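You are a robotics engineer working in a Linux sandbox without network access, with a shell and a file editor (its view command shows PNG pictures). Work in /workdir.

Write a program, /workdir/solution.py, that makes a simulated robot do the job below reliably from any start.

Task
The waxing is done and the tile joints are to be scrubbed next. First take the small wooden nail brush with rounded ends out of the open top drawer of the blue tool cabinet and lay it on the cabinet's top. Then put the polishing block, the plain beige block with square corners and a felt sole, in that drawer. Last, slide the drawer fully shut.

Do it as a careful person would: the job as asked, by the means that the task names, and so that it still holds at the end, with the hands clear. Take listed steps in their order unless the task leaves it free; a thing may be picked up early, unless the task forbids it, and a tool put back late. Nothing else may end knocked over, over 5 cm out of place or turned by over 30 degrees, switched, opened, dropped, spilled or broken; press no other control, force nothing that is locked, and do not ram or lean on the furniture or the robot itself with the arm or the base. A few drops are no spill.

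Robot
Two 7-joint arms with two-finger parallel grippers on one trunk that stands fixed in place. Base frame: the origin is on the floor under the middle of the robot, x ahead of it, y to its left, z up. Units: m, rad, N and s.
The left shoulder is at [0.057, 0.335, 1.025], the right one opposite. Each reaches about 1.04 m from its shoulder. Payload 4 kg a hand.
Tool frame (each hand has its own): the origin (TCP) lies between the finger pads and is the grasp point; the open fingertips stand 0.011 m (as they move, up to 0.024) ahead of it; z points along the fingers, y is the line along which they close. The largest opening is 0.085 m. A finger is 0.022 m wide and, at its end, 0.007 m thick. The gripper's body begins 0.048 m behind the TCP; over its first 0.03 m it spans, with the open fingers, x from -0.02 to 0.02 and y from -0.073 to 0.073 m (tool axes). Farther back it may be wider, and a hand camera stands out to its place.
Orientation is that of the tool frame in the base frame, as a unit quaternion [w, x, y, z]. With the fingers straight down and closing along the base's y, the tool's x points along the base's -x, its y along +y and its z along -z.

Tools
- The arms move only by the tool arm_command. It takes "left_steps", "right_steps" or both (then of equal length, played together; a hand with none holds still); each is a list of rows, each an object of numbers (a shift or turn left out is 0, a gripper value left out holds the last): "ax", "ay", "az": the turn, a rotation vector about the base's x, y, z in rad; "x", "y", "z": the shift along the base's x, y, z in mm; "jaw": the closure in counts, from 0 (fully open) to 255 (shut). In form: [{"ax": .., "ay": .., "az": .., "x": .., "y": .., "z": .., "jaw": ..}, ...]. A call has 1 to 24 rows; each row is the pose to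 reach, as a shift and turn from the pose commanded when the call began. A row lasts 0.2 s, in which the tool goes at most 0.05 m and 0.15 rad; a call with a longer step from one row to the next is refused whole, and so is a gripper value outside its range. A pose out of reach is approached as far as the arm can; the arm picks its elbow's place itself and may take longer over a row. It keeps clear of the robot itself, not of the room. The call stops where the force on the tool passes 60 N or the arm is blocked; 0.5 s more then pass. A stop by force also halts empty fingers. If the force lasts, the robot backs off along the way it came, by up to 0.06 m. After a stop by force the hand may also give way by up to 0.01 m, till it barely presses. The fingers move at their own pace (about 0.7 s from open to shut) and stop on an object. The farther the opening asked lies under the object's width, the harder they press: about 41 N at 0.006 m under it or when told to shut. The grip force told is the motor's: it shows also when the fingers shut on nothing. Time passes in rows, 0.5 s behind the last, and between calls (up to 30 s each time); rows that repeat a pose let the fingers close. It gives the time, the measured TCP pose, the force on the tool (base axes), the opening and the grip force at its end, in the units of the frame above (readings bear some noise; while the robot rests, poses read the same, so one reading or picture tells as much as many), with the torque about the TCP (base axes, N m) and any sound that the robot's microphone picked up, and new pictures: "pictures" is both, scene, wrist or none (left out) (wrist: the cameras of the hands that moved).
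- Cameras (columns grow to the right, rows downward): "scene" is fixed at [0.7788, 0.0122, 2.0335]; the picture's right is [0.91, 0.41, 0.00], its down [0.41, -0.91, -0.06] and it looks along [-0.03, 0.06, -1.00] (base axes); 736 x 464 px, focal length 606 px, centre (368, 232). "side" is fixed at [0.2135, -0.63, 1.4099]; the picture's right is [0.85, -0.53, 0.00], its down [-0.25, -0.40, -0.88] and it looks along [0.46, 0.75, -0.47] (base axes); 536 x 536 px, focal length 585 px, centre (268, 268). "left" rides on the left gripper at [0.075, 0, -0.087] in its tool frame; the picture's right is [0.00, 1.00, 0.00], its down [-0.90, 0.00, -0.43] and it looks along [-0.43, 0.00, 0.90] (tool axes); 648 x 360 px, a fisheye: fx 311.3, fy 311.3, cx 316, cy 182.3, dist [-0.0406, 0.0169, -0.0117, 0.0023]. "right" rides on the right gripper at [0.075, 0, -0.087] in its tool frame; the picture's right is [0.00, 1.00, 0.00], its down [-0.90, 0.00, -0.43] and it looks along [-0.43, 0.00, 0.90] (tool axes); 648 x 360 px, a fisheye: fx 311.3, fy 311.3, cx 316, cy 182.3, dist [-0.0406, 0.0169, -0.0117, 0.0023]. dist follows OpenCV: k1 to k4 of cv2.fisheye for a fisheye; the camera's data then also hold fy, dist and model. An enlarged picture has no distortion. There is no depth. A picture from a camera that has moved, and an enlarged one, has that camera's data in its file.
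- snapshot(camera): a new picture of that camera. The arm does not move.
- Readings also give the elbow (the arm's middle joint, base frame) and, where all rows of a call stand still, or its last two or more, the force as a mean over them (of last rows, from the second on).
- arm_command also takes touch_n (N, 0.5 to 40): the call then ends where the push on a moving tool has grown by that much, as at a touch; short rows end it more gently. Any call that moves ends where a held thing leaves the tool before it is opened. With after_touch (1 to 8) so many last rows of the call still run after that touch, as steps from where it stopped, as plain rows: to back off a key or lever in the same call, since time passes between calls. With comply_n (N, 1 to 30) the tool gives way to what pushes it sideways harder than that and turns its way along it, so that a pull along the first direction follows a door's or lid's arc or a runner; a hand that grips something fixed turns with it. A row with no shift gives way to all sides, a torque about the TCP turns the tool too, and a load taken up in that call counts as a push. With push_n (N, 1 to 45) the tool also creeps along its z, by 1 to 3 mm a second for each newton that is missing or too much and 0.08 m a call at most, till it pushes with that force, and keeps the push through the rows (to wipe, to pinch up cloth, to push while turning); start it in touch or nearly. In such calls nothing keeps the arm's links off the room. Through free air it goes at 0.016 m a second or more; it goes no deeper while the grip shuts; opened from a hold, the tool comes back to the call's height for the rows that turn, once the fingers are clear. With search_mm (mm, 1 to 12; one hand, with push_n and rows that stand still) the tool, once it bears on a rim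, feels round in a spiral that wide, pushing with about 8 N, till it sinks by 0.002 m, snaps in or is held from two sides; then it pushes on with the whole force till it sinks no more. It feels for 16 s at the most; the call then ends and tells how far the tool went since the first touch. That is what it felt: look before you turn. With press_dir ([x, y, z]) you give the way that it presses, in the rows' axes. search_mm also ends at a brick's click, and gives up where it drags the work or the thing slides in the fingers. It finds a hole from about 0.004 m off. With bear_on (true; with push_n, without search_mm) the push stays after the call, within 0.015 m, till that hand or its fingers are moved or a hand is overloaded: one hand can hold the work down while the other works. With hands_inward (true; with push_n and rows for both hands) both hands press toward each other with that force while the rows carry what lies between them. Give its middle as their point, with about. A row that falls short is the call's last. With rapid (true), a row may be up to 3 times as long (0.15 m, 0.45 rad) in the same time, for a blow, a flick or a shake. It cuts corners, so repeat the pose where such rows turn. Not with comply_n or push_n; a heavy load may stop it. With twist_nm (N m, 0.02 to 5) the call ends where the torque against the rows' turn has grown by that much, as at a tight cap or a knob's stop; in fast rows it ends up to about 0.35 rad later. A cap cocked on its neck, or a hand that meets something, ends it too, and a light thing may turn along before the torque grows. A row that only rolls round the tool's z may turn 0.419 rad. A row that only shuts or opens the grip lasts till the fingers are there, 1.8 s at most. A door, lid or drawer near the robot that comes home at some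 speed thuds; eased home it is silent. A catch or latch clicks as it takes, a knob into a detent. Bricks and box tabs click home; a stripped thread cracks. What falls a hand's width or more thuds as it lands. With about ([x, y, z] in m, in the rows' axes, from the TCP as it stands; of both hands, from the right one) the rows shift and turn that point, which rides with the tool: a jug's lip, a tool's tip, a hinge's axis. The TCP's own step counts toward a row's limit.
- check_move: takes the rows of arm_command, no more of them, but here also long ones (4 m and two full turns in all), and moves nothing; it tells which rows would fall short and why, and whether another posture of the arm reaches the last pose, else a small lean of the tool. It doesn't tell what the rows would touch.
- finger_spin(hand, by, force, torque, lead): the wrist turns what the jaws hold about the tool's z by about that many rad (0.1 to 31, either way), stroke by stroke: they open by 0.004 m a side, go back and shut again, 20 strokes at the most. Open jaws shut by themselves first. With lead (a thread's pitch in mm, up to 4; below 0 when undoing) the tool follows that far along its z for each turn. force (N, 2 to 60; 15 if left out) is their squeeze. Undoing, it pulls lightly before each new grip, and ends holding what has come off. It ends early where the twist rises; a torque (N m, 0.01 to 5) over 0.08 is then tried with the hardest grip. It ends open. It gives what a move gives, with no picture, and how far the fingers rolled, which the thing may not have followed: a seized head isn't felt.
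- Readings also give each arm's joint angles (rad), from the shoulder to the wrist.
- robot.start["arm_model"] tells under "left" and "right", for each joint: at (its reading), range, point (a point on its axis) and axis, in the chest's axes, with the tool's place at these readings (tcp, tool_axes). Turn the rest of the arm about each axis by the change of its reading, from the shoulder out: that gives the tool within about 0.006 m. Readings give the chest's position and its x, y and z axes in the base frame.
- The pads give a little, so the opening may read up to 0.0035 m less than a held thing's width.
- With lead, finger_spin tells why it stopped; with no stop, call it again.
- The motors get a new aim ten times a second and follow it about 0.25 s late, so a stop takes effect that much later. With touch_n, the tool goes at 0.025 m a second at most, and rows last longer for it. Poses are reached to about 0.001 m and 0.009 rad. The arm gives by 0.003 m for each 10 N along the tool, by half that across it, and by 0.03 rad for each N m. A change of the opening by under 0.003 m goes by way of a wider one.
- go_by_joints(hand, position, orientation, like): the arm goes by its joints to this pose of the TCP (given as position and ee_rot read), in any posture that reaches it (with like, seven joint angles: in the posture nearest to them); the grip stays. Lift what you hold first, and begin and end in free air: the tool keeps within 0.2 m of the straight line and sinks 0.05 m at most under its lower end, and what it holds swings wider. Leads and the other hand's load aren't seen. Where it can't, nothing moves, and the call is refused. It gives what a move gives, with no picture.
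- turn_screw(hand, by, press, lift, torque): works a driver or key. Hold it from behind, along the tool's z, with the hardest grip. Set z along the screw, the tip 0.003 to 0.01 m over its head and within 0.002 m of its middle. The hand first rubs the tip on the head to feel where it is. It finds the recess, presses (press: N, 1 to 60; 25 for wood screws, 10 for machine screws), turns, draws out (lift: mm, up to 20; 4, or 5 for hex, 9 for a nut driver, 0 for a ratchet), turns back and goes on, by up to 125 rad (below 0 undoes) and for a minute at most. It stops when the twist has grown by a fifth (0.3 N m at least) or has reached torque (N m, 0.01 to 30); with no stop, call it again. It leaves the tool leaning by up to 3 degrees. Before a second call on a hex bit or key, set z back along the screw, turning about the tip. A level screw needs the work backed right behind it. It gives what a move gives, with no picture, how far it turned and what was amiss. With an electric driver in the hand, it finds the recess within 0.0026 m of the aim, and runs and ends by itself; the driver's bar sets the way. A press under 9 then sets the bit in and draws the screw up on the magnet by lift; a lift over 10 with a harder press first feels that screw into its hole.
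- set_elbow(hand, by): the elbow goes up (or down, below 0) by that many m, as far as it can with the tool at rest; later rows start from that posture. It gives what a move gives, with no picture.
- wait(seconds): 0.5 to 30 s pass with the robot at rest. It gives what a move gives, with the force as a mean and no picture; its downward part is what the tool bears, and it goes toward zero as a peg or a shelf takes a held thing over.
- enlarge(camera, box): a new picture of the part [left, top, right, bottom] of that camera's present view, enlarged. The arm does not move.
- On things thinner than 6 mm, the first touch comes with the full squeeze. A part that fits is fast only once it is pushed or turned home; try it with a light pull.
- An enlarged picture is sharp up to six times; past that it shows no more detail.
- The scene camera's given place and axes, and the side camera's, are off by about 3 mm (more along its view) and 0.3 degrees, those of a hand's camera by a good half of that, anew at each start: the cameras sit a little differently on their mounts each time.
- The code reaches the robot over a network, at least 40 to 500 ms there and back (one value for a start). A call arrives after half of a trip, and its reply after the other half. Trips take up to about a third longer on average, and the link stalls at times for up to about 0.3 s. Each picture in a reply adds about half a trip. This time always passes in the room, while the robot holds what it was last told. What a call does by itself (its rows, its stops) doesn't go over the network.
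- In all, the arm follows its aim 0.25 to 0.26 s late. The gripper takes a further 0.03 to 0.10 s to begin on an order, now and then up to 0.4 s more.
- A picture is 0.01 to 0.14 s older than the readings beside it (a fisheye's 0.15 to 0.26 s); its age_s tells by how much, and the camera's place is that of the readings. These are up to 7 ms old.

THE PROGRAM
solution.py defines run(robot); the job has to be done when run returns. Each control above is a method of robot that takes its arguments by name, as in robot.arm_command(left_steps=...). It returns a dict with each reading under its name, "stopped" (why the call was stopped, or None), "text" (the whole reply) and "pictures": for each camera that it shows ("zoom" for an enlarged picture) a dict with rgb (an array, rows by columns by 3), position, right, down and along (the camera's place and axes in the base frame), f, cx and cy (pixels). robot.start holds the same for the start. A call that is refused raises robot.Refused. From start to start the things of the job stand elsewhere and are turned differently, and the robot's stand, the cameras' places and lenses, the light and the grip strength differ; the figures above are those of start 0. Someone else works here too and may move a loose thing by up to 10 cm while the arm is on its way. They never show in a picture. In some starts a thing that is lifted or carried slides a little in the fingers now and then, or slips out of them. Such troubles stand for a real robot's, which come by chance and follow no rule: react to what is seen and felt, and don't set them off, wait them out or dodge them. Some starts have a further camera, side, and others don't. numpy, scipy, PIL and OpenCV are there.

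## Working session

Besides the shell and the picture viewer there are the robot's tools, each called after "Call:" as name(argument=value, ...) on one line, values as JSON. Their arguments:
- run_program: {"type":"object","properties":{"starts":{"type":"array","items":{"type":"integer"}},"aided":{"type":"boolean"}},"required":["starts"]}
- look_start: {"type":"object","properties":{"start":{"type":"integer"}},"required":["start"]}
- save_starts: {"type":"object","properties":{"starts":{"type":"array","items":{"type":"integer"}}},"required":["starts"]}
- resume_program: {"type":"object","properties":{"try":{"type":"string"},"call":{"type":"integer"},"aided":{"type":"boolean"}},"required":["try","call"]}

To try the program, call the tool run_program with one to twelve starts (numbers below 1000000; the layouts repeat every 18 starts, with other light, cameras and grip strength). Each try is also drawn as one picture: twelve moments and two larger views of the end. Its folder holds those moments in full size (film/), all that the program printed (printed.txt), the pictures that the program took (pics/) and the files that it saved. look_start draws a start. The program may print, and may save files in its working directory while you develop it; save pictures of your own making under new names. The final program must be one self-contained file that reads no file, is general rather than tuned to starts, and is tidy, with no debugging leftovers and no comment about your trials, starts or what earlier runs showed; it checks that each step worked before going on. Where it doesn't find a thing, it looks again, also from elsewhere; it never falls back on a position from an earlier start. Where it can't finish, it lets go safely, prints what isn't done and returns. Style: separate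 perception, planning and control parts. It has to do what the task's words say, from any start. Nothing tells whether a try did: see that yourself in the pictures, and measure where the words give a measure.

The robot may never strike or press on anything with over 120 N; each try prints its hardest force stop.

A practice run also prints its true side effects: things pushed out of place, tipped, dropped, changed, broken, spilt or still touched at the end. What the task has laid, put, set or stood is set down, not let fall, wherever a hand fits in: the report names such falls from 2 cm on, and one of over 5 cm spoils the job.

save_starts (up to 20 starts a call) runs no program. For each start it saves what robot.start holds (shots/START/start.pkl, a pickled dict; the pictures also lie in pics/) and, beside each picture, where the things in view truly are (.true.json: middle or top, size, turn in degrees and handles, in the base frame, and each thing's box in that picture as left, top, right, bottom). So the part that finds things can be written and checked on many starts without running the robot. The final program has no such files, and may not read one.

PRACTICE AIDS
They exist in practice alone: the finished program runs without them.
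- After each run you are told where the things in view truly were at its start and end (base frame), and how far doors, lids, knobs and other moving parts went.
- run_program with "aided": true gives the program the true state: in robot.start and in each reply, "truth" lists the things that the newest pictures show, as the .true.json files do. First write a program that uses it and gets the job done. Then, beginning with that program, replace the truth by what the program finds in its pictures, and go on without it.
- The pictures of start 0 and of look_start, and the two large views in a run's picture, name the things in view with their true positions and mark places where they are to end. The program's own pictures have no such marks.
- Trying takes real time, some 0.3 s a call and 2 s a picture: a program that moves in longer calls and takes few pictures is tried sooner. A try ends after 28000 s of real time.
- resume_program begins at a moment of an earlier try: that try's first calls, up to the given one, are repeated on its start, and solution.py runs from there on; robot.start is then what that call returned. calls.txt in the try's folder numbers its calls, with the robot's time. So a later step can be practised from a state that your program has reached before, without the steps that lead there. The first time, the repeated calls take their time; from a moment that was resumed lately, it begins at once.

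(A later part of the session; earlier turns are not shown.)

```bash
cd /workdir; sed -n 330,627p dev/parts/4_planning.py
```

```text
        """The best motion among paths of the tool that are given whole."""
        best = Motion(self.hand, self.joints, None, np.inf)
        for path, extra in zip(paths, extra_costs):
            path = np.array(path)
            path[:, 3] = self.unwound(path[0])[3]
            room = tool_clearance(balls, along_path(path), boxes + self.robot).min()
            cost = extra + crowding(room, 0.008, 0.03) + self.reach_cost(path).max()
            if cost < best.cost:
                motion = self.motion(path, self.scene.boxes())
                cost += motion.cost + crowding(self.arm_clearance(motion.posture[None])[0], 0.02, 0.05)
                if cost < best.cost:
                    best = replace(motion, cost=cost)
        return best

    # ---- looking and moving the drawer ----

    def lookout(self, u, v, z, tilt):
        """The motion to about this place over the drawer, from where the hand camera looks toward the cabinet."""
        cabinet, offsets = self.scene.cabinet, lattice((0, -0.05), (0, -0.08, 0.08), (0, 0.06), (0, -0.4, 0.4))
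        paths = [[[*cabinet.to_base([u + du, v + dv, z + dz]), cabinet.yaw + turn - 1.5 * (v + dv), tilt, 0]]
                 for du, dv, dz, turn in offsets]
        return self.best_stroke(paths, np.abs(offsets) @ [3, 3, 3, 1], hand_balls(OPEN), self.scene.boxes())

    def push(self):
        """The motion that pushes the drawer home with shut fingers: down before the pull, and along u."""
        cabinet, tip, paths, costs = self.scene.cabinet, fingertip(0.0), [], []
        for v, tilt in lattice((0, -0.08, 0.08, -0.16, 0.16, -0.23, 0.23), np.radians([25, 40, 12])):
            ahead, below = tip * np.sin(tilt) + 0.011 * np.cos(tilt), tip * np.cos(tilt) - 0.011 * np.sin(tilt)
            shut = np.array([PULL_U - ahead, v, np.mean(PULL_Z) + below - 0.002])
            points = shut - [[cabinet.out + 0.03, 0, -0.09], [cabinet.out + 0.03, 0, 0], [0, 0, 0]]
            paths.append([[*point, cabinet.yaw, tilt, 0] for point in cabinet.to_base(points)])
            costs.append(3 * abs(v) + abs(tilt - np.radians(25)))
        boxes = cabinet.body() + cabinet.neighbours() + self.scene.loose()
        return self.best_stroke(paths, costs, hand_balls(0.0), [box for box in boxes if box.z[1] > PANEL_Z])

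    def pull(self, out):
        """The motion that draws the drawer this far out with shut fingers hooked behind its front."""
        cabinet, paths, costs = self.scene.cabinet, [], []
        for v in (0, -0.08, 0.08, -0.16, 0.16, -0.23, 0.23):
            start, end, z = INSIDE_U - cabinet.out + 0.03, INSIDE_U - out + 0.011, PANEL_Z - 0.002
            points = [(start, v, z + 0.1), (start, v, z), (end, v, z)]
            paths.append([[*point, cabinet.yaw, 0, 0] for point in cabinet.to_base(points)])
            costs.append(3 * abs(v))
        return self.best_stroke(paths, costs, hand_balls(0.0),
                                cabinet.body() + cabinet.neighbours() + self.scene.loose())

    # ---- carrying and setting down ----

    def route(self, start, end, hold, boxes):
        """Two corners between two poses that carry a held thing clear of the boxes, and the cost."""
        corners = np.array([start, start, end, end])
        corners[1:3, 2] = max(start[2], end[2]) + 0.016
        for corner in corners[1:3]:
            for _ in range(12):
                if self.arm.stretch(corner) > ARM_REACH - 0.012:
                    corner[:3] -= 0.005 * unit(self.arm.bearing(corner))
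        shares = np.concatenate([np.linspace(0, 1, 8), 1 + np.linspace(0, 1, 18)[1:], 2 + np.linspace(0, 1, 8)[1:]])
        blend = np.maximum(0, 1 - np.abs(shares[:, None] - np.arange(4)))
        hand, held, boxes = hold.hand(), hold.balls(), boxes + self.robot
        best, best_cost = corners, np.inf
        for scatter, count in ((0.0, 1), (0.03, 40), (0.03, 40), (0.015, 30)):
            tries = np.tile(best, (count, 1, 1))
            tries[:, 1:3, :3] += scatter * self.random.normal(size=(count, 2, 3))
            tries[:, 1:3, 2] = np.maximum(tries[:, 1:3, 2], [start[2], end[2]])
            poses = blend @ tries
            rooms = np.stack([tool_clearance(hand, poses, boxes), tool_clearance(held, poses, boxes) + 0.004,
                              0.4 * (ARM_REACH - self.arm.stretch(poses)) + 0.003]).min(0)
            tight = np.maximum(0, 0.02 - rooms) / 0.017
            cost = (tight ** 2).max(1) + (tight ** 2).mean(1) + 100 * (tight.max(1) > 1)
            cost += 0.5 * np.linalg.norm(np.diff(tries[..., :3], axis=1), axis=2).sum(1) + 2 * tries[:, 1:3, 2].max(1)
            cost -= 2 * corners[1, 2]
            if cost.min() < best_cost:
                best, best_cost, worst = tries[cost.argmin()], cost.min(), tight[cost.argmin()]
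            if worst.max() < max(0.25, worst[[0, -1]].max() + 0.02) and worst.max() <= 1:
                break
        return best[1:3], best_cost if best_cost < 100 else np.inf

    def places(self, hold, z, keep_free):
        """Poses at which the hand can set a held thing down on the top or in the drawer, and costs, the best first."""
        key = (hold.rest.size, z, *np.round([hold.tilt, hold.ahead, hold.below, hold.opening], 2))
        if key not in self.spots:
            feet, yaws, cost = self.free_spots(hold, z, keep_free)
            poses = hold.poses(feet, yaws)
            cost = cost + self.reach_cost(poses + hold.lift)
            order = np.argsort(cost)[:400]
            order = order[np.isfinite(cost[order])]
            room = tool_clearance(hold.hand(), poses[order], self.scene.boxes(hold.name) + self.robot)
            cost = cost[order] + 2 * crowding(room, 0.006, 0.017)
            ranks = np.argsort(cost)[:np.isfinite(cost).sum()]
            self.spots[key] = feet[order[ranks]], yaws[order[ranks]], cost[ranks]
        feet, yaws, cost = self.spots[key]
        return hold.poses(feet, yaws), cost

    def free_spots(self, hold, z, keep_free):
        """Places and turns at which a thing has room round it, with costs."""
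        if (hold.rest.size, z) not in self.spots:
            cabinet = self.scene.cabinet
            us = np.arange(-0.195, 0.1, 0.012) if z > LINTEL_Z else np.arange(INSIDE_U - cabinet.out + 0.03, -0.25, 0.012)
            u, v, turn = lattice(us, np.arange(-0.3, 0.301, 0.015), np.radians([0, -20, 20, -45, 45, -75, 75, -115, 115, -150, 150])).T
            feet = cabinet.to_base(np.column_stack([u, v, np.full(len(u), z)]))
            yaws = self.arm.bearing(feet) + turn
            edge = lattice(np.linspace(-0.5, 0.5, 5), (-0.5, 0.5), [0]) * hold.rest.size
            outline = cabinet.to_local(feet[:, None] + turned(edge[None], yaws[:, None]))
            rooms = [room_map[np.clip(np.round((outline[..., 0] - GRID_U[0]) / CELL).astype(int), 0, len(GRID_U) - 1),
                              np.clip(np.round((outline[..., 1] - GRID_V[0]) / CELL).astype(int), 0, len(GRID_V) - 1)].min(1)
                     for room_map in self.room_maps(hold.name, z, keep_free)]
            cost = 2 * crowding(rooms[0], 0.007, 0.035) + 3 * ramp(rooms[1], 0.03, 0.0) + 0.15 * np.abs(turn)
            keep = np.isfinite(cost)
            self.spots[hold.rest.size, z] = feet[keep], yaws[keep], cost[keep]
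        return self.spots[hold.rest.size, z]

    def room_maps(self, name, z, keep_free):
        """On the cabinet's grid, the distance to the nearest edge or thing, and to the room to be kept free."""
        cabinet = self.scene.cabinet
        cells = cabinet.to_base(lattice(GRID_U, GRID_V, [z]).reshape(len(GRID_U), -1, 3))
        inside = region(cabinet, z, 0.0) & ((z > LINTEL_Z) | (GRID_U[:, None] < -BODY_U + 0.01))
        room = cv2.distanceTransform(inside.astype(np.uint8), cv2.DIST_L2, 5) * CELL + 0.003 * inside
        for box in self.scene.loose(name):
            if (box.z[0] > LINTEL_Z) == (z > LINTEL_Z):
                room = np.minimum(room, box.level_distance(cells) - box.margin)
        kept = np.ones(cells.shape[:2], np.uint8)
        for *centre, radius in keep_free:
            u, v, _ = cabinet.to_local(centre)
            cv2.circle(kept, (round((v - GRID_V[0]) / CELL), round((u - GRID_U[0]) / CELL)), round(radius / CELL), 0, -1)
        return room, cv2.distanceTransform(kept, cv2.DIST_L2, 5) * CELL

    def carries(self, hold, start, z, keep_free, count):
        """A few different paths, with their costs, from the start to setting the held thing down."""
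        poses, cost = self.places(hold, z, keep_free)
        cost = cost + 0.8 * np.linalg.norm(poses[:, :2] - start[:2], axis=1) + 0.1 * np.abs(poses[:, 3] - start[3])
        for _ in range(count):
            if not np.isfinite(cost).any():
                return
            place, own = poses[cost.argmin()], cost.min()
            cost = np.where(np.abs(poses - place) @ [10, 10, 0, 1, 0, 0] < 0.9, np.inf, cost)
            above = place + hold.lift
            vias, way = self.route(start, above, hold, self.scene.boxes(hold.name))
            if np.isfinite(way):
                yield np.array([start, *vias, above, place]), own + way

    def carry(self, hold, start, z, keep_free):
        """The best motion from the present posture to setting the held thing down."""
        best = Motion(self.hand, self.joints, None, np.inf)
        for path, cost in self.carries(hold, self.unwound(start), z, keep_free, 6):
            cost += self.follow_cost(self.joints[None], path, self.scene.boxes(hold.name))[0]
            if cost < best.cost:
                best = Motion(self.hand, self.joints, path, cost)
        return best

    # ---- picking ----

    def way_out(self, pose, opening):
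        """A pose in free air behind or over the given one, in a list that is empty if there is none."""
        back = np.append(-tool_axes(pose)[:, 2], np.zeros(3))
        poses = np.array([pose + a * back + b * UP for a, b in
                          ((0.05, 0.02), (0.09, 0.0), (0.02, 0.06), (0.1, 0.04), (0.16, 0.02), (0.16, 0.08), (0, 0.16))])
        boxes = [replace(box, name="") for box in self.scene.boxes()] + self.robot
        way = tool_clearance(hand_balls(opening), np.linspace(pose, poses, 8)[1:], boxes).min(0)
        cost = (crowding(tool_clearance(hand_balls(OPEN), poses, boxes), 0.025, 0.05) + crowding(way, 0.004, 0.02)
                + 0.3 * self.reach_cost(poses) + 0.05 * np.arange(len(poses)))
        return [poses[cost.argmin()]] if np.isfinite(cost.min()) else []

    def still_clear(self, hold, path):
        """Whether a carry that was planned earlier is still free, and its place too."""
        boxes, poses = self.scene.boxes(hold.name), along_path(path)
        return (tool_clearance(hold.hand(), poses, boxes).min() > 0.001
                and tool_clearance(hold.balls(), poses, [box for box in boxes if box.name not in SUPPORTS]).min() > -0.002)

    def adjusted(self, pick, thing):
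        """The pick moved along with a new measure of its thing, or None if it has to be planned anew."""
        old = pick.thing
        turn = wrap(thing.yaw - old.yaw, np.pi)
        alike = turned(thing.rest.up, thing.yaw) @ turned(old.rest.up, old.yaw) > 0.9 or thing.name == BRUSH
        if (not alike or thing.rest.size != old.rest.size
                or np.linalg.norm(thing.foot - old.foot) > 0.012 or abs(turn) > 0.14):
            return None
        path, carry = pick.approach.path.copy(), pick.carry.copy()
        path[2:, :3] = turned(path[2:, :3] - old.foot, turn) + thing.foot
        path[2:, 3] += turn
        carry[0] = path[2]
        room = tool_clearance(pick.hold.hand(), along_path(path), self.scene.boxes(thing.name)).min()
        if room < 0.0005 or self.arm.stretch(path).max() > ARM_REACH + 0.004:
            return None
        return replace(pick, thing=thing, approach=replace(pick.approach, path=path), carry=carry)

    def pick(self, thing, options, z, keep_free, failed, bound):
        """The best way to take a thing and set it down at the height z, or None if none costs less than the bound."""
        grasps, nears = self.unwound(options.poses), self.unwound(options.nears)
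        nears[:, 3] = grasps[:, 3]
        cost = options.cost + np.maximum(self.reach_cost(grasps), self.reach_cost(nears))
        for earlier in failed:
            if earlier.approach.hand == self.hand:
                cost = cost + 1.5 * (np.abs(grasps - earlier.approach.path[-1]) @ [8, 8, 8, 1, 0.5, 1] < 0.5)
        order = np.argsort(cost)[:(cost + 0.5 < bound).sum()]
        _, firsts = np.unique(np.round(grasps[order, 3:], 2), axis=0, return_index=True)
        order = order[np.sort(firsts)][:150]
        if not len(order):
            return None
        boxes = self.scene.boxes(thing.name)
        holds = [Hold(options.rest, *options.figures[k]) for k in order]
        ease = self.posture_cost(self.postures(grasps[order]).reshape(-1, 7), boxes).reshape(len(order), -1).min(1)
        room = np.array([self.places(hold, z, keep_free)[1].min(initial=np.inf) if np.isfinite(each) else np.inf
                         for hold, each in zip(holds, ease)])
        least, best = cost[order] + ease + room, None
        for rank in np.argsort(least)[:30]:
            if least[rank] + 0.5 >= bound:
                break
            k, hold = order[rank], holds[rank]
            lifted = tool_clearance(hold.balls(), np.linspace(grasps[k], nears[k], 4),
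                                    [box for box in boxes if box.name not in SUPPORTS]).min()
            total = cost[k] + crowding(lifted, -0.002, 0.008)
            if total + room[rank] >= bound:
                continue
            for path, way in self.carries(hold, nears[k], z, keep_free, 2):
                standoff = self.way_out(path[1], hold.opening)
                if not standoff or total + way >= bound:
                    continue
                approach = [*standoff, path[1], nears[k], grasps[k]]
                motion = self.motion([*approach, *path], boxes)
                if total + way + motion.cost < bound:
                    bound = total + way + motion.cost
                    best = Pick(thing, hold, replace(motion, path=np.array(approach)), path, bound)
                    break
        return best

    def nudge(self, thing, point, heading, length):
        """The motion that pushes a point of a thing's edge that far with the shut fingers."""
        balls, boxes = hand_balls(0.0), self.scene.boxes(thing.name)
        turn, tilt = lattice(np.radians([0, -25, 25, -50, 50, -85, 85, -125, 125]), np.radians([0, 20, 40, 50, 60])).T
        poses = np.column_stack([np.zeros((len(turn), 3)), self.arm.bearing(point) + turn, tilt, np.zeros(len(turn))])
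        axes, forward = tool_axes(poses), np.append(unit(heading), np.zeros(3))
        poses[:, :3] = point - (fingertip(0.0) - 0.003) * axes[..., 2] * [1, 1, 0]
        poses[:, 2] += 0.005 - (placed(balls, np.zeros(3), axes)[..., 2] - balls[:, 3]).min(1)
        starts = poses - np.arange(0.012, 0.031, 0.003)[:, None, None] * forward
        gaps = tool_clearance(balls, starts, [thing.box()])
        first = (gaps > 0.006).argmax(0), np.arange(len(poses))
        start, gap = starts[first], gaps[first]
        over, end = start + (thing.rest.size[2] + 0.012) * UP, start + (gap + length)[:, None] * forward
        paths = np.stack([over, start, end], 1)
        way = np.concatenate([np.linspace(over, start, 4), np.linspace(start, end, 4)])
        cost = (2 * crowding(tool_clearance(balls, way, boxes + self.robot).min(0), 0.003, 0.016)
                + self.reach_cost(paths).max(1) + 0.3 * np.abs(turn) + np.where(gap > 0.006, 0, np.inf))
        for k in np.argsort(cost)[:4]:
            standoff = self.way_out(over[k], 0.0) if np.isfinite(cost[k]) else []
            if standoff:
                motion = self.motion([*standoff, *paths[k]], boxes)
                if np.isfinite(motion.cost):
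                    return replace(motion, cost=motion.cost + cost[k])
        return Motion(self.hand, self.joints, None, np.inf)


def rough_costs(planners, thing, righting):
    """For each hand and set of grasps, the least that a pick can cost, the cheapest first."""
    found = [((options.cost + planner.reach_cost(options.poses)).min(initial=np.inf), planner, options)
             for options in grasp_options(thing, planners[0].scene.boxes(thing.name), righting)
             for planner in planners if len(options.cost)]
    return sorted((each for each in found if np.isfinite(each[0])), key=lambda each: each[0])


def plan_pick(planners, thing, z, righting=False, keep_free=(), failed=()):
    """The best way for either hand to take a thing and set it down at the height z, or None.

    Grasps like those of picks that have failed cost more.
    """
    best = None
    for _, planner, options in rough_costs(planners, thing, righting):
        best = planner.pick(thing, options, z, keep_free, failed, best.cost if best else np.inf) or best
    return best


def plan_nudge(planners, thing, z):
    """The best push that makes a thing easier to take. Gives its motion, or None, and the cost of the pick after it."""
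    boxes, found = planners[0].scene.boxes(thing.name), []
    for point, heading, results in shoves(thing, boxes):
        for count, result in enumerate(results, 1):
            motion = min((planner.nudge(thing, point, heading, count * SHOVE) for planner in planners),
                         key=lambda each: each.cost)
            if not np.isfinite(motion.cost):
                break
            ease = min((cost for cost, _, _ in rough_costs(planners, result, False)), default=np.inf)
            found.append((ease + 0.5 * motion.cost + 0.1 * count, motion, result))
    best, best_cost = None, np.inf
    for rough, motion, result in sorted(found, key=lambda each: each[0])[:6]:
        pick = plan_pick(planners, result, z) if rough < best_cost else None
        if pick and pick.cost + 0.5 * motion.cost < best_cost:
            best, best_cost = motion, pick.cost + 0.5 * motion.cost
    return best, best_cost


def swept_low(pick):
    """The balls of the hand and the thing that pass low over the top during a pick."""
    poses = along_path([pick.approach.path[-1], *pick.carry[:3]], 0.02)
    balls = np.vstack([pick.hold.hand(), pick.hold.balls()])
    centres = placed(balls, poses[:, :3], tool_axes(poses)).reshape(-1, 3)
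    balls = np.column_stack([centres, np.resize(balls[:, 3], len(centres))])
    return balls[balls[:, 2] - balls[:, 3] < MAT_Z + 0.048]
```

```bash
cd /workdir; cat dev/parts/5_control.py dev/hook.py; cat dev/t_right.py
```

```text
# ======================================================================================
# Control
# ======================================================================================

JAW_OPENINGS, JAW_COUNTS = (0.0, 0.002, 0.0382, 0.0526, 0.0853), (255, 240, 140, 100, 0)
ROW_KEYS = ("x", "y", "z", "ax", "ay", "az")


class Trouble(Exception):
    """A step that can't be finished."""


class Driver:
    """Moves the arms and the fingers, takes pictures, and keeps the newest readings."""

    def __init__(self, robot):
        self.robot, self.reading = robot, robot.start
        self.arms = {hand: Arm(robot.start["arm_model"][hand], robot.start["chest position"],
                               robot.start["chest axes"]) for hand in HANDS}

    def joints(self, hand):
        return np.array(self.reading[f"{hand}_joint angles"], float)

    def opening(self, hand):
        return self.reading[f"{hand}_opening"]

    def frame(self, hand):
        w, x, y, z = self.reading[f"{hand}_ee_rot"]
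        return np.array(self.reading[f"{hand}_position"], float), Rotation.from_quat([x, y, z, w])

    def pose(self, hand):
        position, rotation = self.frame(hand)
        return pose_of(position, rotation.as_matrix())

    def balls(self):
        return np.vstack([self.arms[hand].balls(self.joints(hand), self.opening(hand)) for hand in HANDS])

    def picture(self, camera):
        """A picture; a hand camera's lags behind its place, so the arm comes to rest first."""
        if camera in HANDS:
            self.reading = self.robot.wait(seconds=0.5)
        return self.robot.snapshot(camera=camera)["pictures"][camera]

    def jaws(self, hand, opening):
        counts = round(float(np.interp(opening, JAW_OPENINGS, JAW_COUNTS)))
        self.reading = self.robot.arm_command(**{f"{hand}_steps": [{"jaw": counts}]})
        return self.opening(hand)

    def play(self, hand, poses, **options):
        """Pass through poses, one in a row. Tells whether the last one was reached with no stop."""
        for first in range(0, len(poses), 24):
            part = poses[first:first + 24]
            position, rotation = self.frame(hand)
            turns = (Rotation.from_matrix(tool_axes(part)) * rotation.inv()).as_rotvec()
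            rows = np.column_stack([1000 * (part[:, :3] - position), turns]).tolist()
            self.reading = self.robot.arm_command(**{f"{hand}_steps": [dict(zip(ROW_KEYS, row)) for row in rows]},
                                                  **options)
            position, rotation = self.frame(hand)
            askew = (Rotation.from_matrix(tool_axes(part[-1])) * rotation.inv()).magnitude()
            if self.reading["stopped"] or np.linalg.norm(position - part[-1, :3]) > 0.005 or askew > 0.06:
                return False
        return True

    def move(self, hand, corners, step=0.025, **options):
        """Go along straight legs, coming to rest at each corner. Tells whether the end was reached."""
        last = self.pose(hand)
        last[3] = corners[0][3] + wrap(last[3] - corners[0][3])
        for corner in corners:
            if np.abs(corner - last) @ [1, 1, 1, 0.05, 0.05, 0.05] > 0.0015:
                if not self.play(hand, along_path([last, corner], step, 3.5 * step)[1:], **options):
                    return False
                last = corner
        return True

    def feel(self, hand, goal, force, fine=0.02):
        """Go slowly toward a pose, more slowly over the last stretch. Tells whether a touch ended the move."""
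        start = self.pose(hand)
        start[3] = goal[3] + wrap(start[3] - goal[3])
        share = min(1.0, fine / max(np.linalg.norm(goal[:3] - start[:3]), 1e-6))
        slow = goal + share * (start - goal)
        poses = np.vstack([along_path([start, slow], 0.005)[1:], along_path([slow, goal], 0.002)[1:]])
        self.play(hand, poses, touch_n=force)
        return bool(self.reading["stopped"])

    def travel(self, hand, postures):
        """Go by the joints through postures, in stages short enough to keep to the planned way."""
        arm = self.arms[hand]
        for goal in postures:
            start = self.joints(hand)
            count = int(np.ceil(max(np.abs(goal - start)[:6].max() / 0.7, abs(goal - start)[6] / 2.0)))
            for stage in np.linspace(start, goal, count + 1)[1:]:
                (position,), (axes,), _, _ = arm.forward(stage[None])
                x, y, z, w = Rotation.from_matrix(axes).as_quat().tolist()
                try:
                    self.reading = self.robot.go_by_joints(hand=hand, position=position.tolist(),
                                                           orientation=[w, x, y, z], like=stage.tolist())
                except self.robot.Refused:
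                    return False
                points = arm.forward(np.array([self.joints(hand), stage]))[2]
                if (self.reading["stopped"] or np.linalg.norm(points[0] - points[1], axis=1).max() > 0.06
                        or np.abs(self.joints(hand) - stage)[3:].max() > 0.6):
                    return False
        return True




# ---- dev logging (not in the final file) ----
import time as _time, pickle as _pickle
np.set_printoptions(precision=3, suppress=True, linewidth=200)
_S = {"truth": {}, "n": 0}
import builtins as _b
def print(*a):
    if str(a[0]).startswith(("Not fin", "The hands")): _b.print(*a)
    with open("log.txt", "a") as f: _b.print(*a, file=f)
def _ri(t): return RESTS[t.name].index(t.rest)
def _loc(job, t):
    return f"{t.name[0].upper()}{_ri(t)} {job.scene.cabinet.to_local(t.foot)} yaw{np.degrees(t.yaw):.1f} q{t.quality:.2f}" + _err(t)
def _err(t):
    g = _S["truth"].get({"nail brush": "nail brush"}.get(t.name, "felt polishing block"))
    if not g: return ""
    return f" ERR({1000*(t.x-g['centre'][0]):.1f},{1000*(t.y-g['centre'][1]):.1f},{np.degrees(wrap(t.yaw-np.radians(g['yaw']),np.pi)):.1f})" + (f" z{g['centre'][2]} tilt{g.get('tilt')}" if g.get('tilt') else "")
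def _desc(p):
    if p is None: return "NONE"
    g = p.approach.path[-1]; pl = p.carry[-1]
    return f"{p.approach.hand} c{p.cost:.1f} yaw{np.degrees(g[3]):.0f} sk{np.degrees(wrap(g[3]-p.thing.yaw,np.pi)):.0f} t{np.degrees(g[4]):.0f} r{np.degrees(g[5]):.0f} ah{p.hold.ahead*1000:.0f} z{(g[2]-p.thing.z)*1000:.0f} o{p.hold.opening*1000:.0f} -> {pl[:4]}"
def _wrap(cls, name, after):
    f = getattr(cls, name)
    def g(self, *a, **k):
        t = _time.process_time(); r = f(self, *a, **k); after(self, r, _time.process_time() - t, *a); return r
    setattr(cls, name, g)
def _t(job): return f"[{job.driver.reading['time_s']:.0f}]"
_wrap(Job, "update", lambda j, r, t, v: print(_t(j), f"look{_S['n']} {t:.1f}s", [_loc(j, j.scene.things[n]) for n in sorted(r)], {n: j.scene.cabinet.to_local([*p[:2], 0])[:2].round(3).tolist() + [round(float(np.degrees(wrap(p[2] - j.scene.cabinet.yaw))))] for n, p in j.scene.clutter.items() if _S.get(n) != p and not _S.update({n: p})}))
_wrap(Job, "plan", lambda j, r, t, *a: print(_t(j), f"PLAN {t:.1f}s", _desc(r[0])))
_wrap(Job, "survey", lambda j, r, t: print(_t(j), "survey", j.scene.cabinet, {c: (round(1000 * (b.x - a.x), 1), round(1000 * (b.y - a.y), 1), round(1000 * h, 1)) for c, (b, h, a) in j.corrections.items()}))
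for _n in ("approach", "grasp", "carry", "set_down", "pull_drawer", "lies_at", "shut_drawer"):
    _wrap(Job, _n, lambda j, r, t, *a, _n=_n: print(_t(j), _n, "->", _desc(r) if isinstance(r, Pick) else r))
_wrap(Job, "travel", lambda j, r, t, h, q: r or print(_t(j), "TRAVEL FAILED", h, q, j.driver.joints(h)))
_wrap(Driver, "jaws", lambda d, r, t, h, o: print(f"    jaws {h} {o:.3f} -> {r} F{d.reading[h+'_force']} grip {d.reading[h+'_grip_force']}"))
_wrap(Driver, "feel", lambda d, r, t, h, g, *a: print(f"    feel {r} miss {1000*(d.pose(h)[:3]-g[:3])} F{d.reading[h+'_force']} {(d.reading['stopped'] or '').replace('the force on the tool changed by as much as was asked','touch').split(';')[0]} open {d.opening(h)} {d.reading.get('heard') or ''}"))
_wrap(Driver, "play", lambda d, r, t, h, p: r or d.reading["stopped"] and "as much as was asked" in d.reading["stopped"] or print(f"    PLAY FAILED miss {1000*(d.pose(h)[:3]-p[-1,:3])} {d.reading['stopped']} open {d.opening(h)} q{d.joints(h)}", {k: v for k, v in d.reading.items() if "reach" in k or "short" in k}))
_wrap(Driver, "travel", lambda d, r, t, h, w: (not r or np.abs(d.joints(h) - w[-1]).max() > .1) and print(f"    travel {r} {len(w)} off {d.joints(h)-w[-1]} {d.reading['stopped']}"))
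_md = measure_drawer
def measure_drawer(c, v, least=0.0):
    r = _md(c, v, least)
    if least == 0: print("    drawer", r)
    return r
def _picture(self, camera):
    if camera in HANDS: self.reading = self.robot.wait(seconds=0.5)
    o = self.robot.snapshot(camera=camera); tr = o.get("truth") or []
    _S["truth"].update({t["name"]: t for t in (tr["things"] if isinstance(tr, dict) else tr)})
    return o["pictures"][camera]
Driver.picture = _picture
_view_init = View.__init__
def _vi(self, picture, robot_balls=()):
    _view_init(self, picture, robot_balls); self.raw = (picture, np.array(robot_balls))
View.__init__ = _vi
_upd = Job.update
def _update(self, views):
    sc = self.scene; _S["n"] += 1
    d = dict(cab=tuple(vars(sc.cabinet).values()), clutter=dict(sc.clutter), truth=dict(_S["truth"]), holding=[h.name for h in self.holding.values()],
             things={n: (_ri(t), t.x, t.y, t.z, t.yaw) for n, t in sc.things.items()}, reading={k: v for k, v in self.driver.reading.items() if k not in ("pictures", "arm_model")},
             views=[({**v.raw[0], "rgb": cv2.imencode(".png", np.asarray(v.raw[0]["rgb"]))[1], "position": v.eye, "right": v.axes[0], "down": v.axes[1], "along": v.axes[2]}, v.raw[1]) for v in views])
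    _pickle.dump(d, open(f"look{_S['n']:02d}.pkl", "wb"))
    return _upd(self, views)
Job.update = _update
from t_mc import *
def one(k):
    rng=np.random.default_rng(k); s=k%18; sc=scene_of(s); A,J=parked(s,sc,False); t0=time.time()
    rest=S.RESTS[S.BLOCK][rng.choice([1,2,2,3])]; b=sc.things.pop(S.BRUSH)
    if rng.random()<.7:
        for _ in range(99):
            t=S.Thing(rest,*sc.cabinet.to_base([rng.uniform(-.44,-.24),rng.uniform(-.25,.2),.852]),rng.uniform(0,7))
            pts=t.foot+S.turned(S.lattice((-.5,.5),(-.5,.5),[.5])*rest.size,t.yaw)
            if sc.cabinet.to_local(pts)[:,0].min()>-.46: break
    else: t=replace(sc.things[S.BLOCK],rest=rest,yaw=rng.uniform(0,7))
    line=f'{k} r{S.RESTS[S.BLOCK].index(rest)} uv{sc.cabinet.to_local(t.foot)} {np.degrees(S.wrap(t.yaw-sc.cabinet.yaw)):.0f}:'
    for step in range(5):
        sc.things[S.BLOCK]=t; PL=[S.Planner(h,A,J,sc) for h in S.HANDS]
        p=S.plan_pick(PL,t,S.FLOOR_Z,True); how='tip'
        if p is None: p=S.plan_pick(PL,t,S.FLOOR_Z); how='plain'
        if p is None: line+=' NONE'; break
        line+=f' {how} {p.approach.hand[0]}{p.cost:.1f} t{np.degrees(p.approach.path[-1,4]):.0f}'
        t=p.hold.thing(p.carry[-1],S.FLOOR_Z)
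        if t.rest.upright: line+=' OK'; break
    return line+f' {time.time()-t0:.0f}s'
if __name__=='__main__':
    for r in mp.Pool(2).imap(one,range(int(sys.argv[1]),int(sys.argv[2]))): print(r)
```

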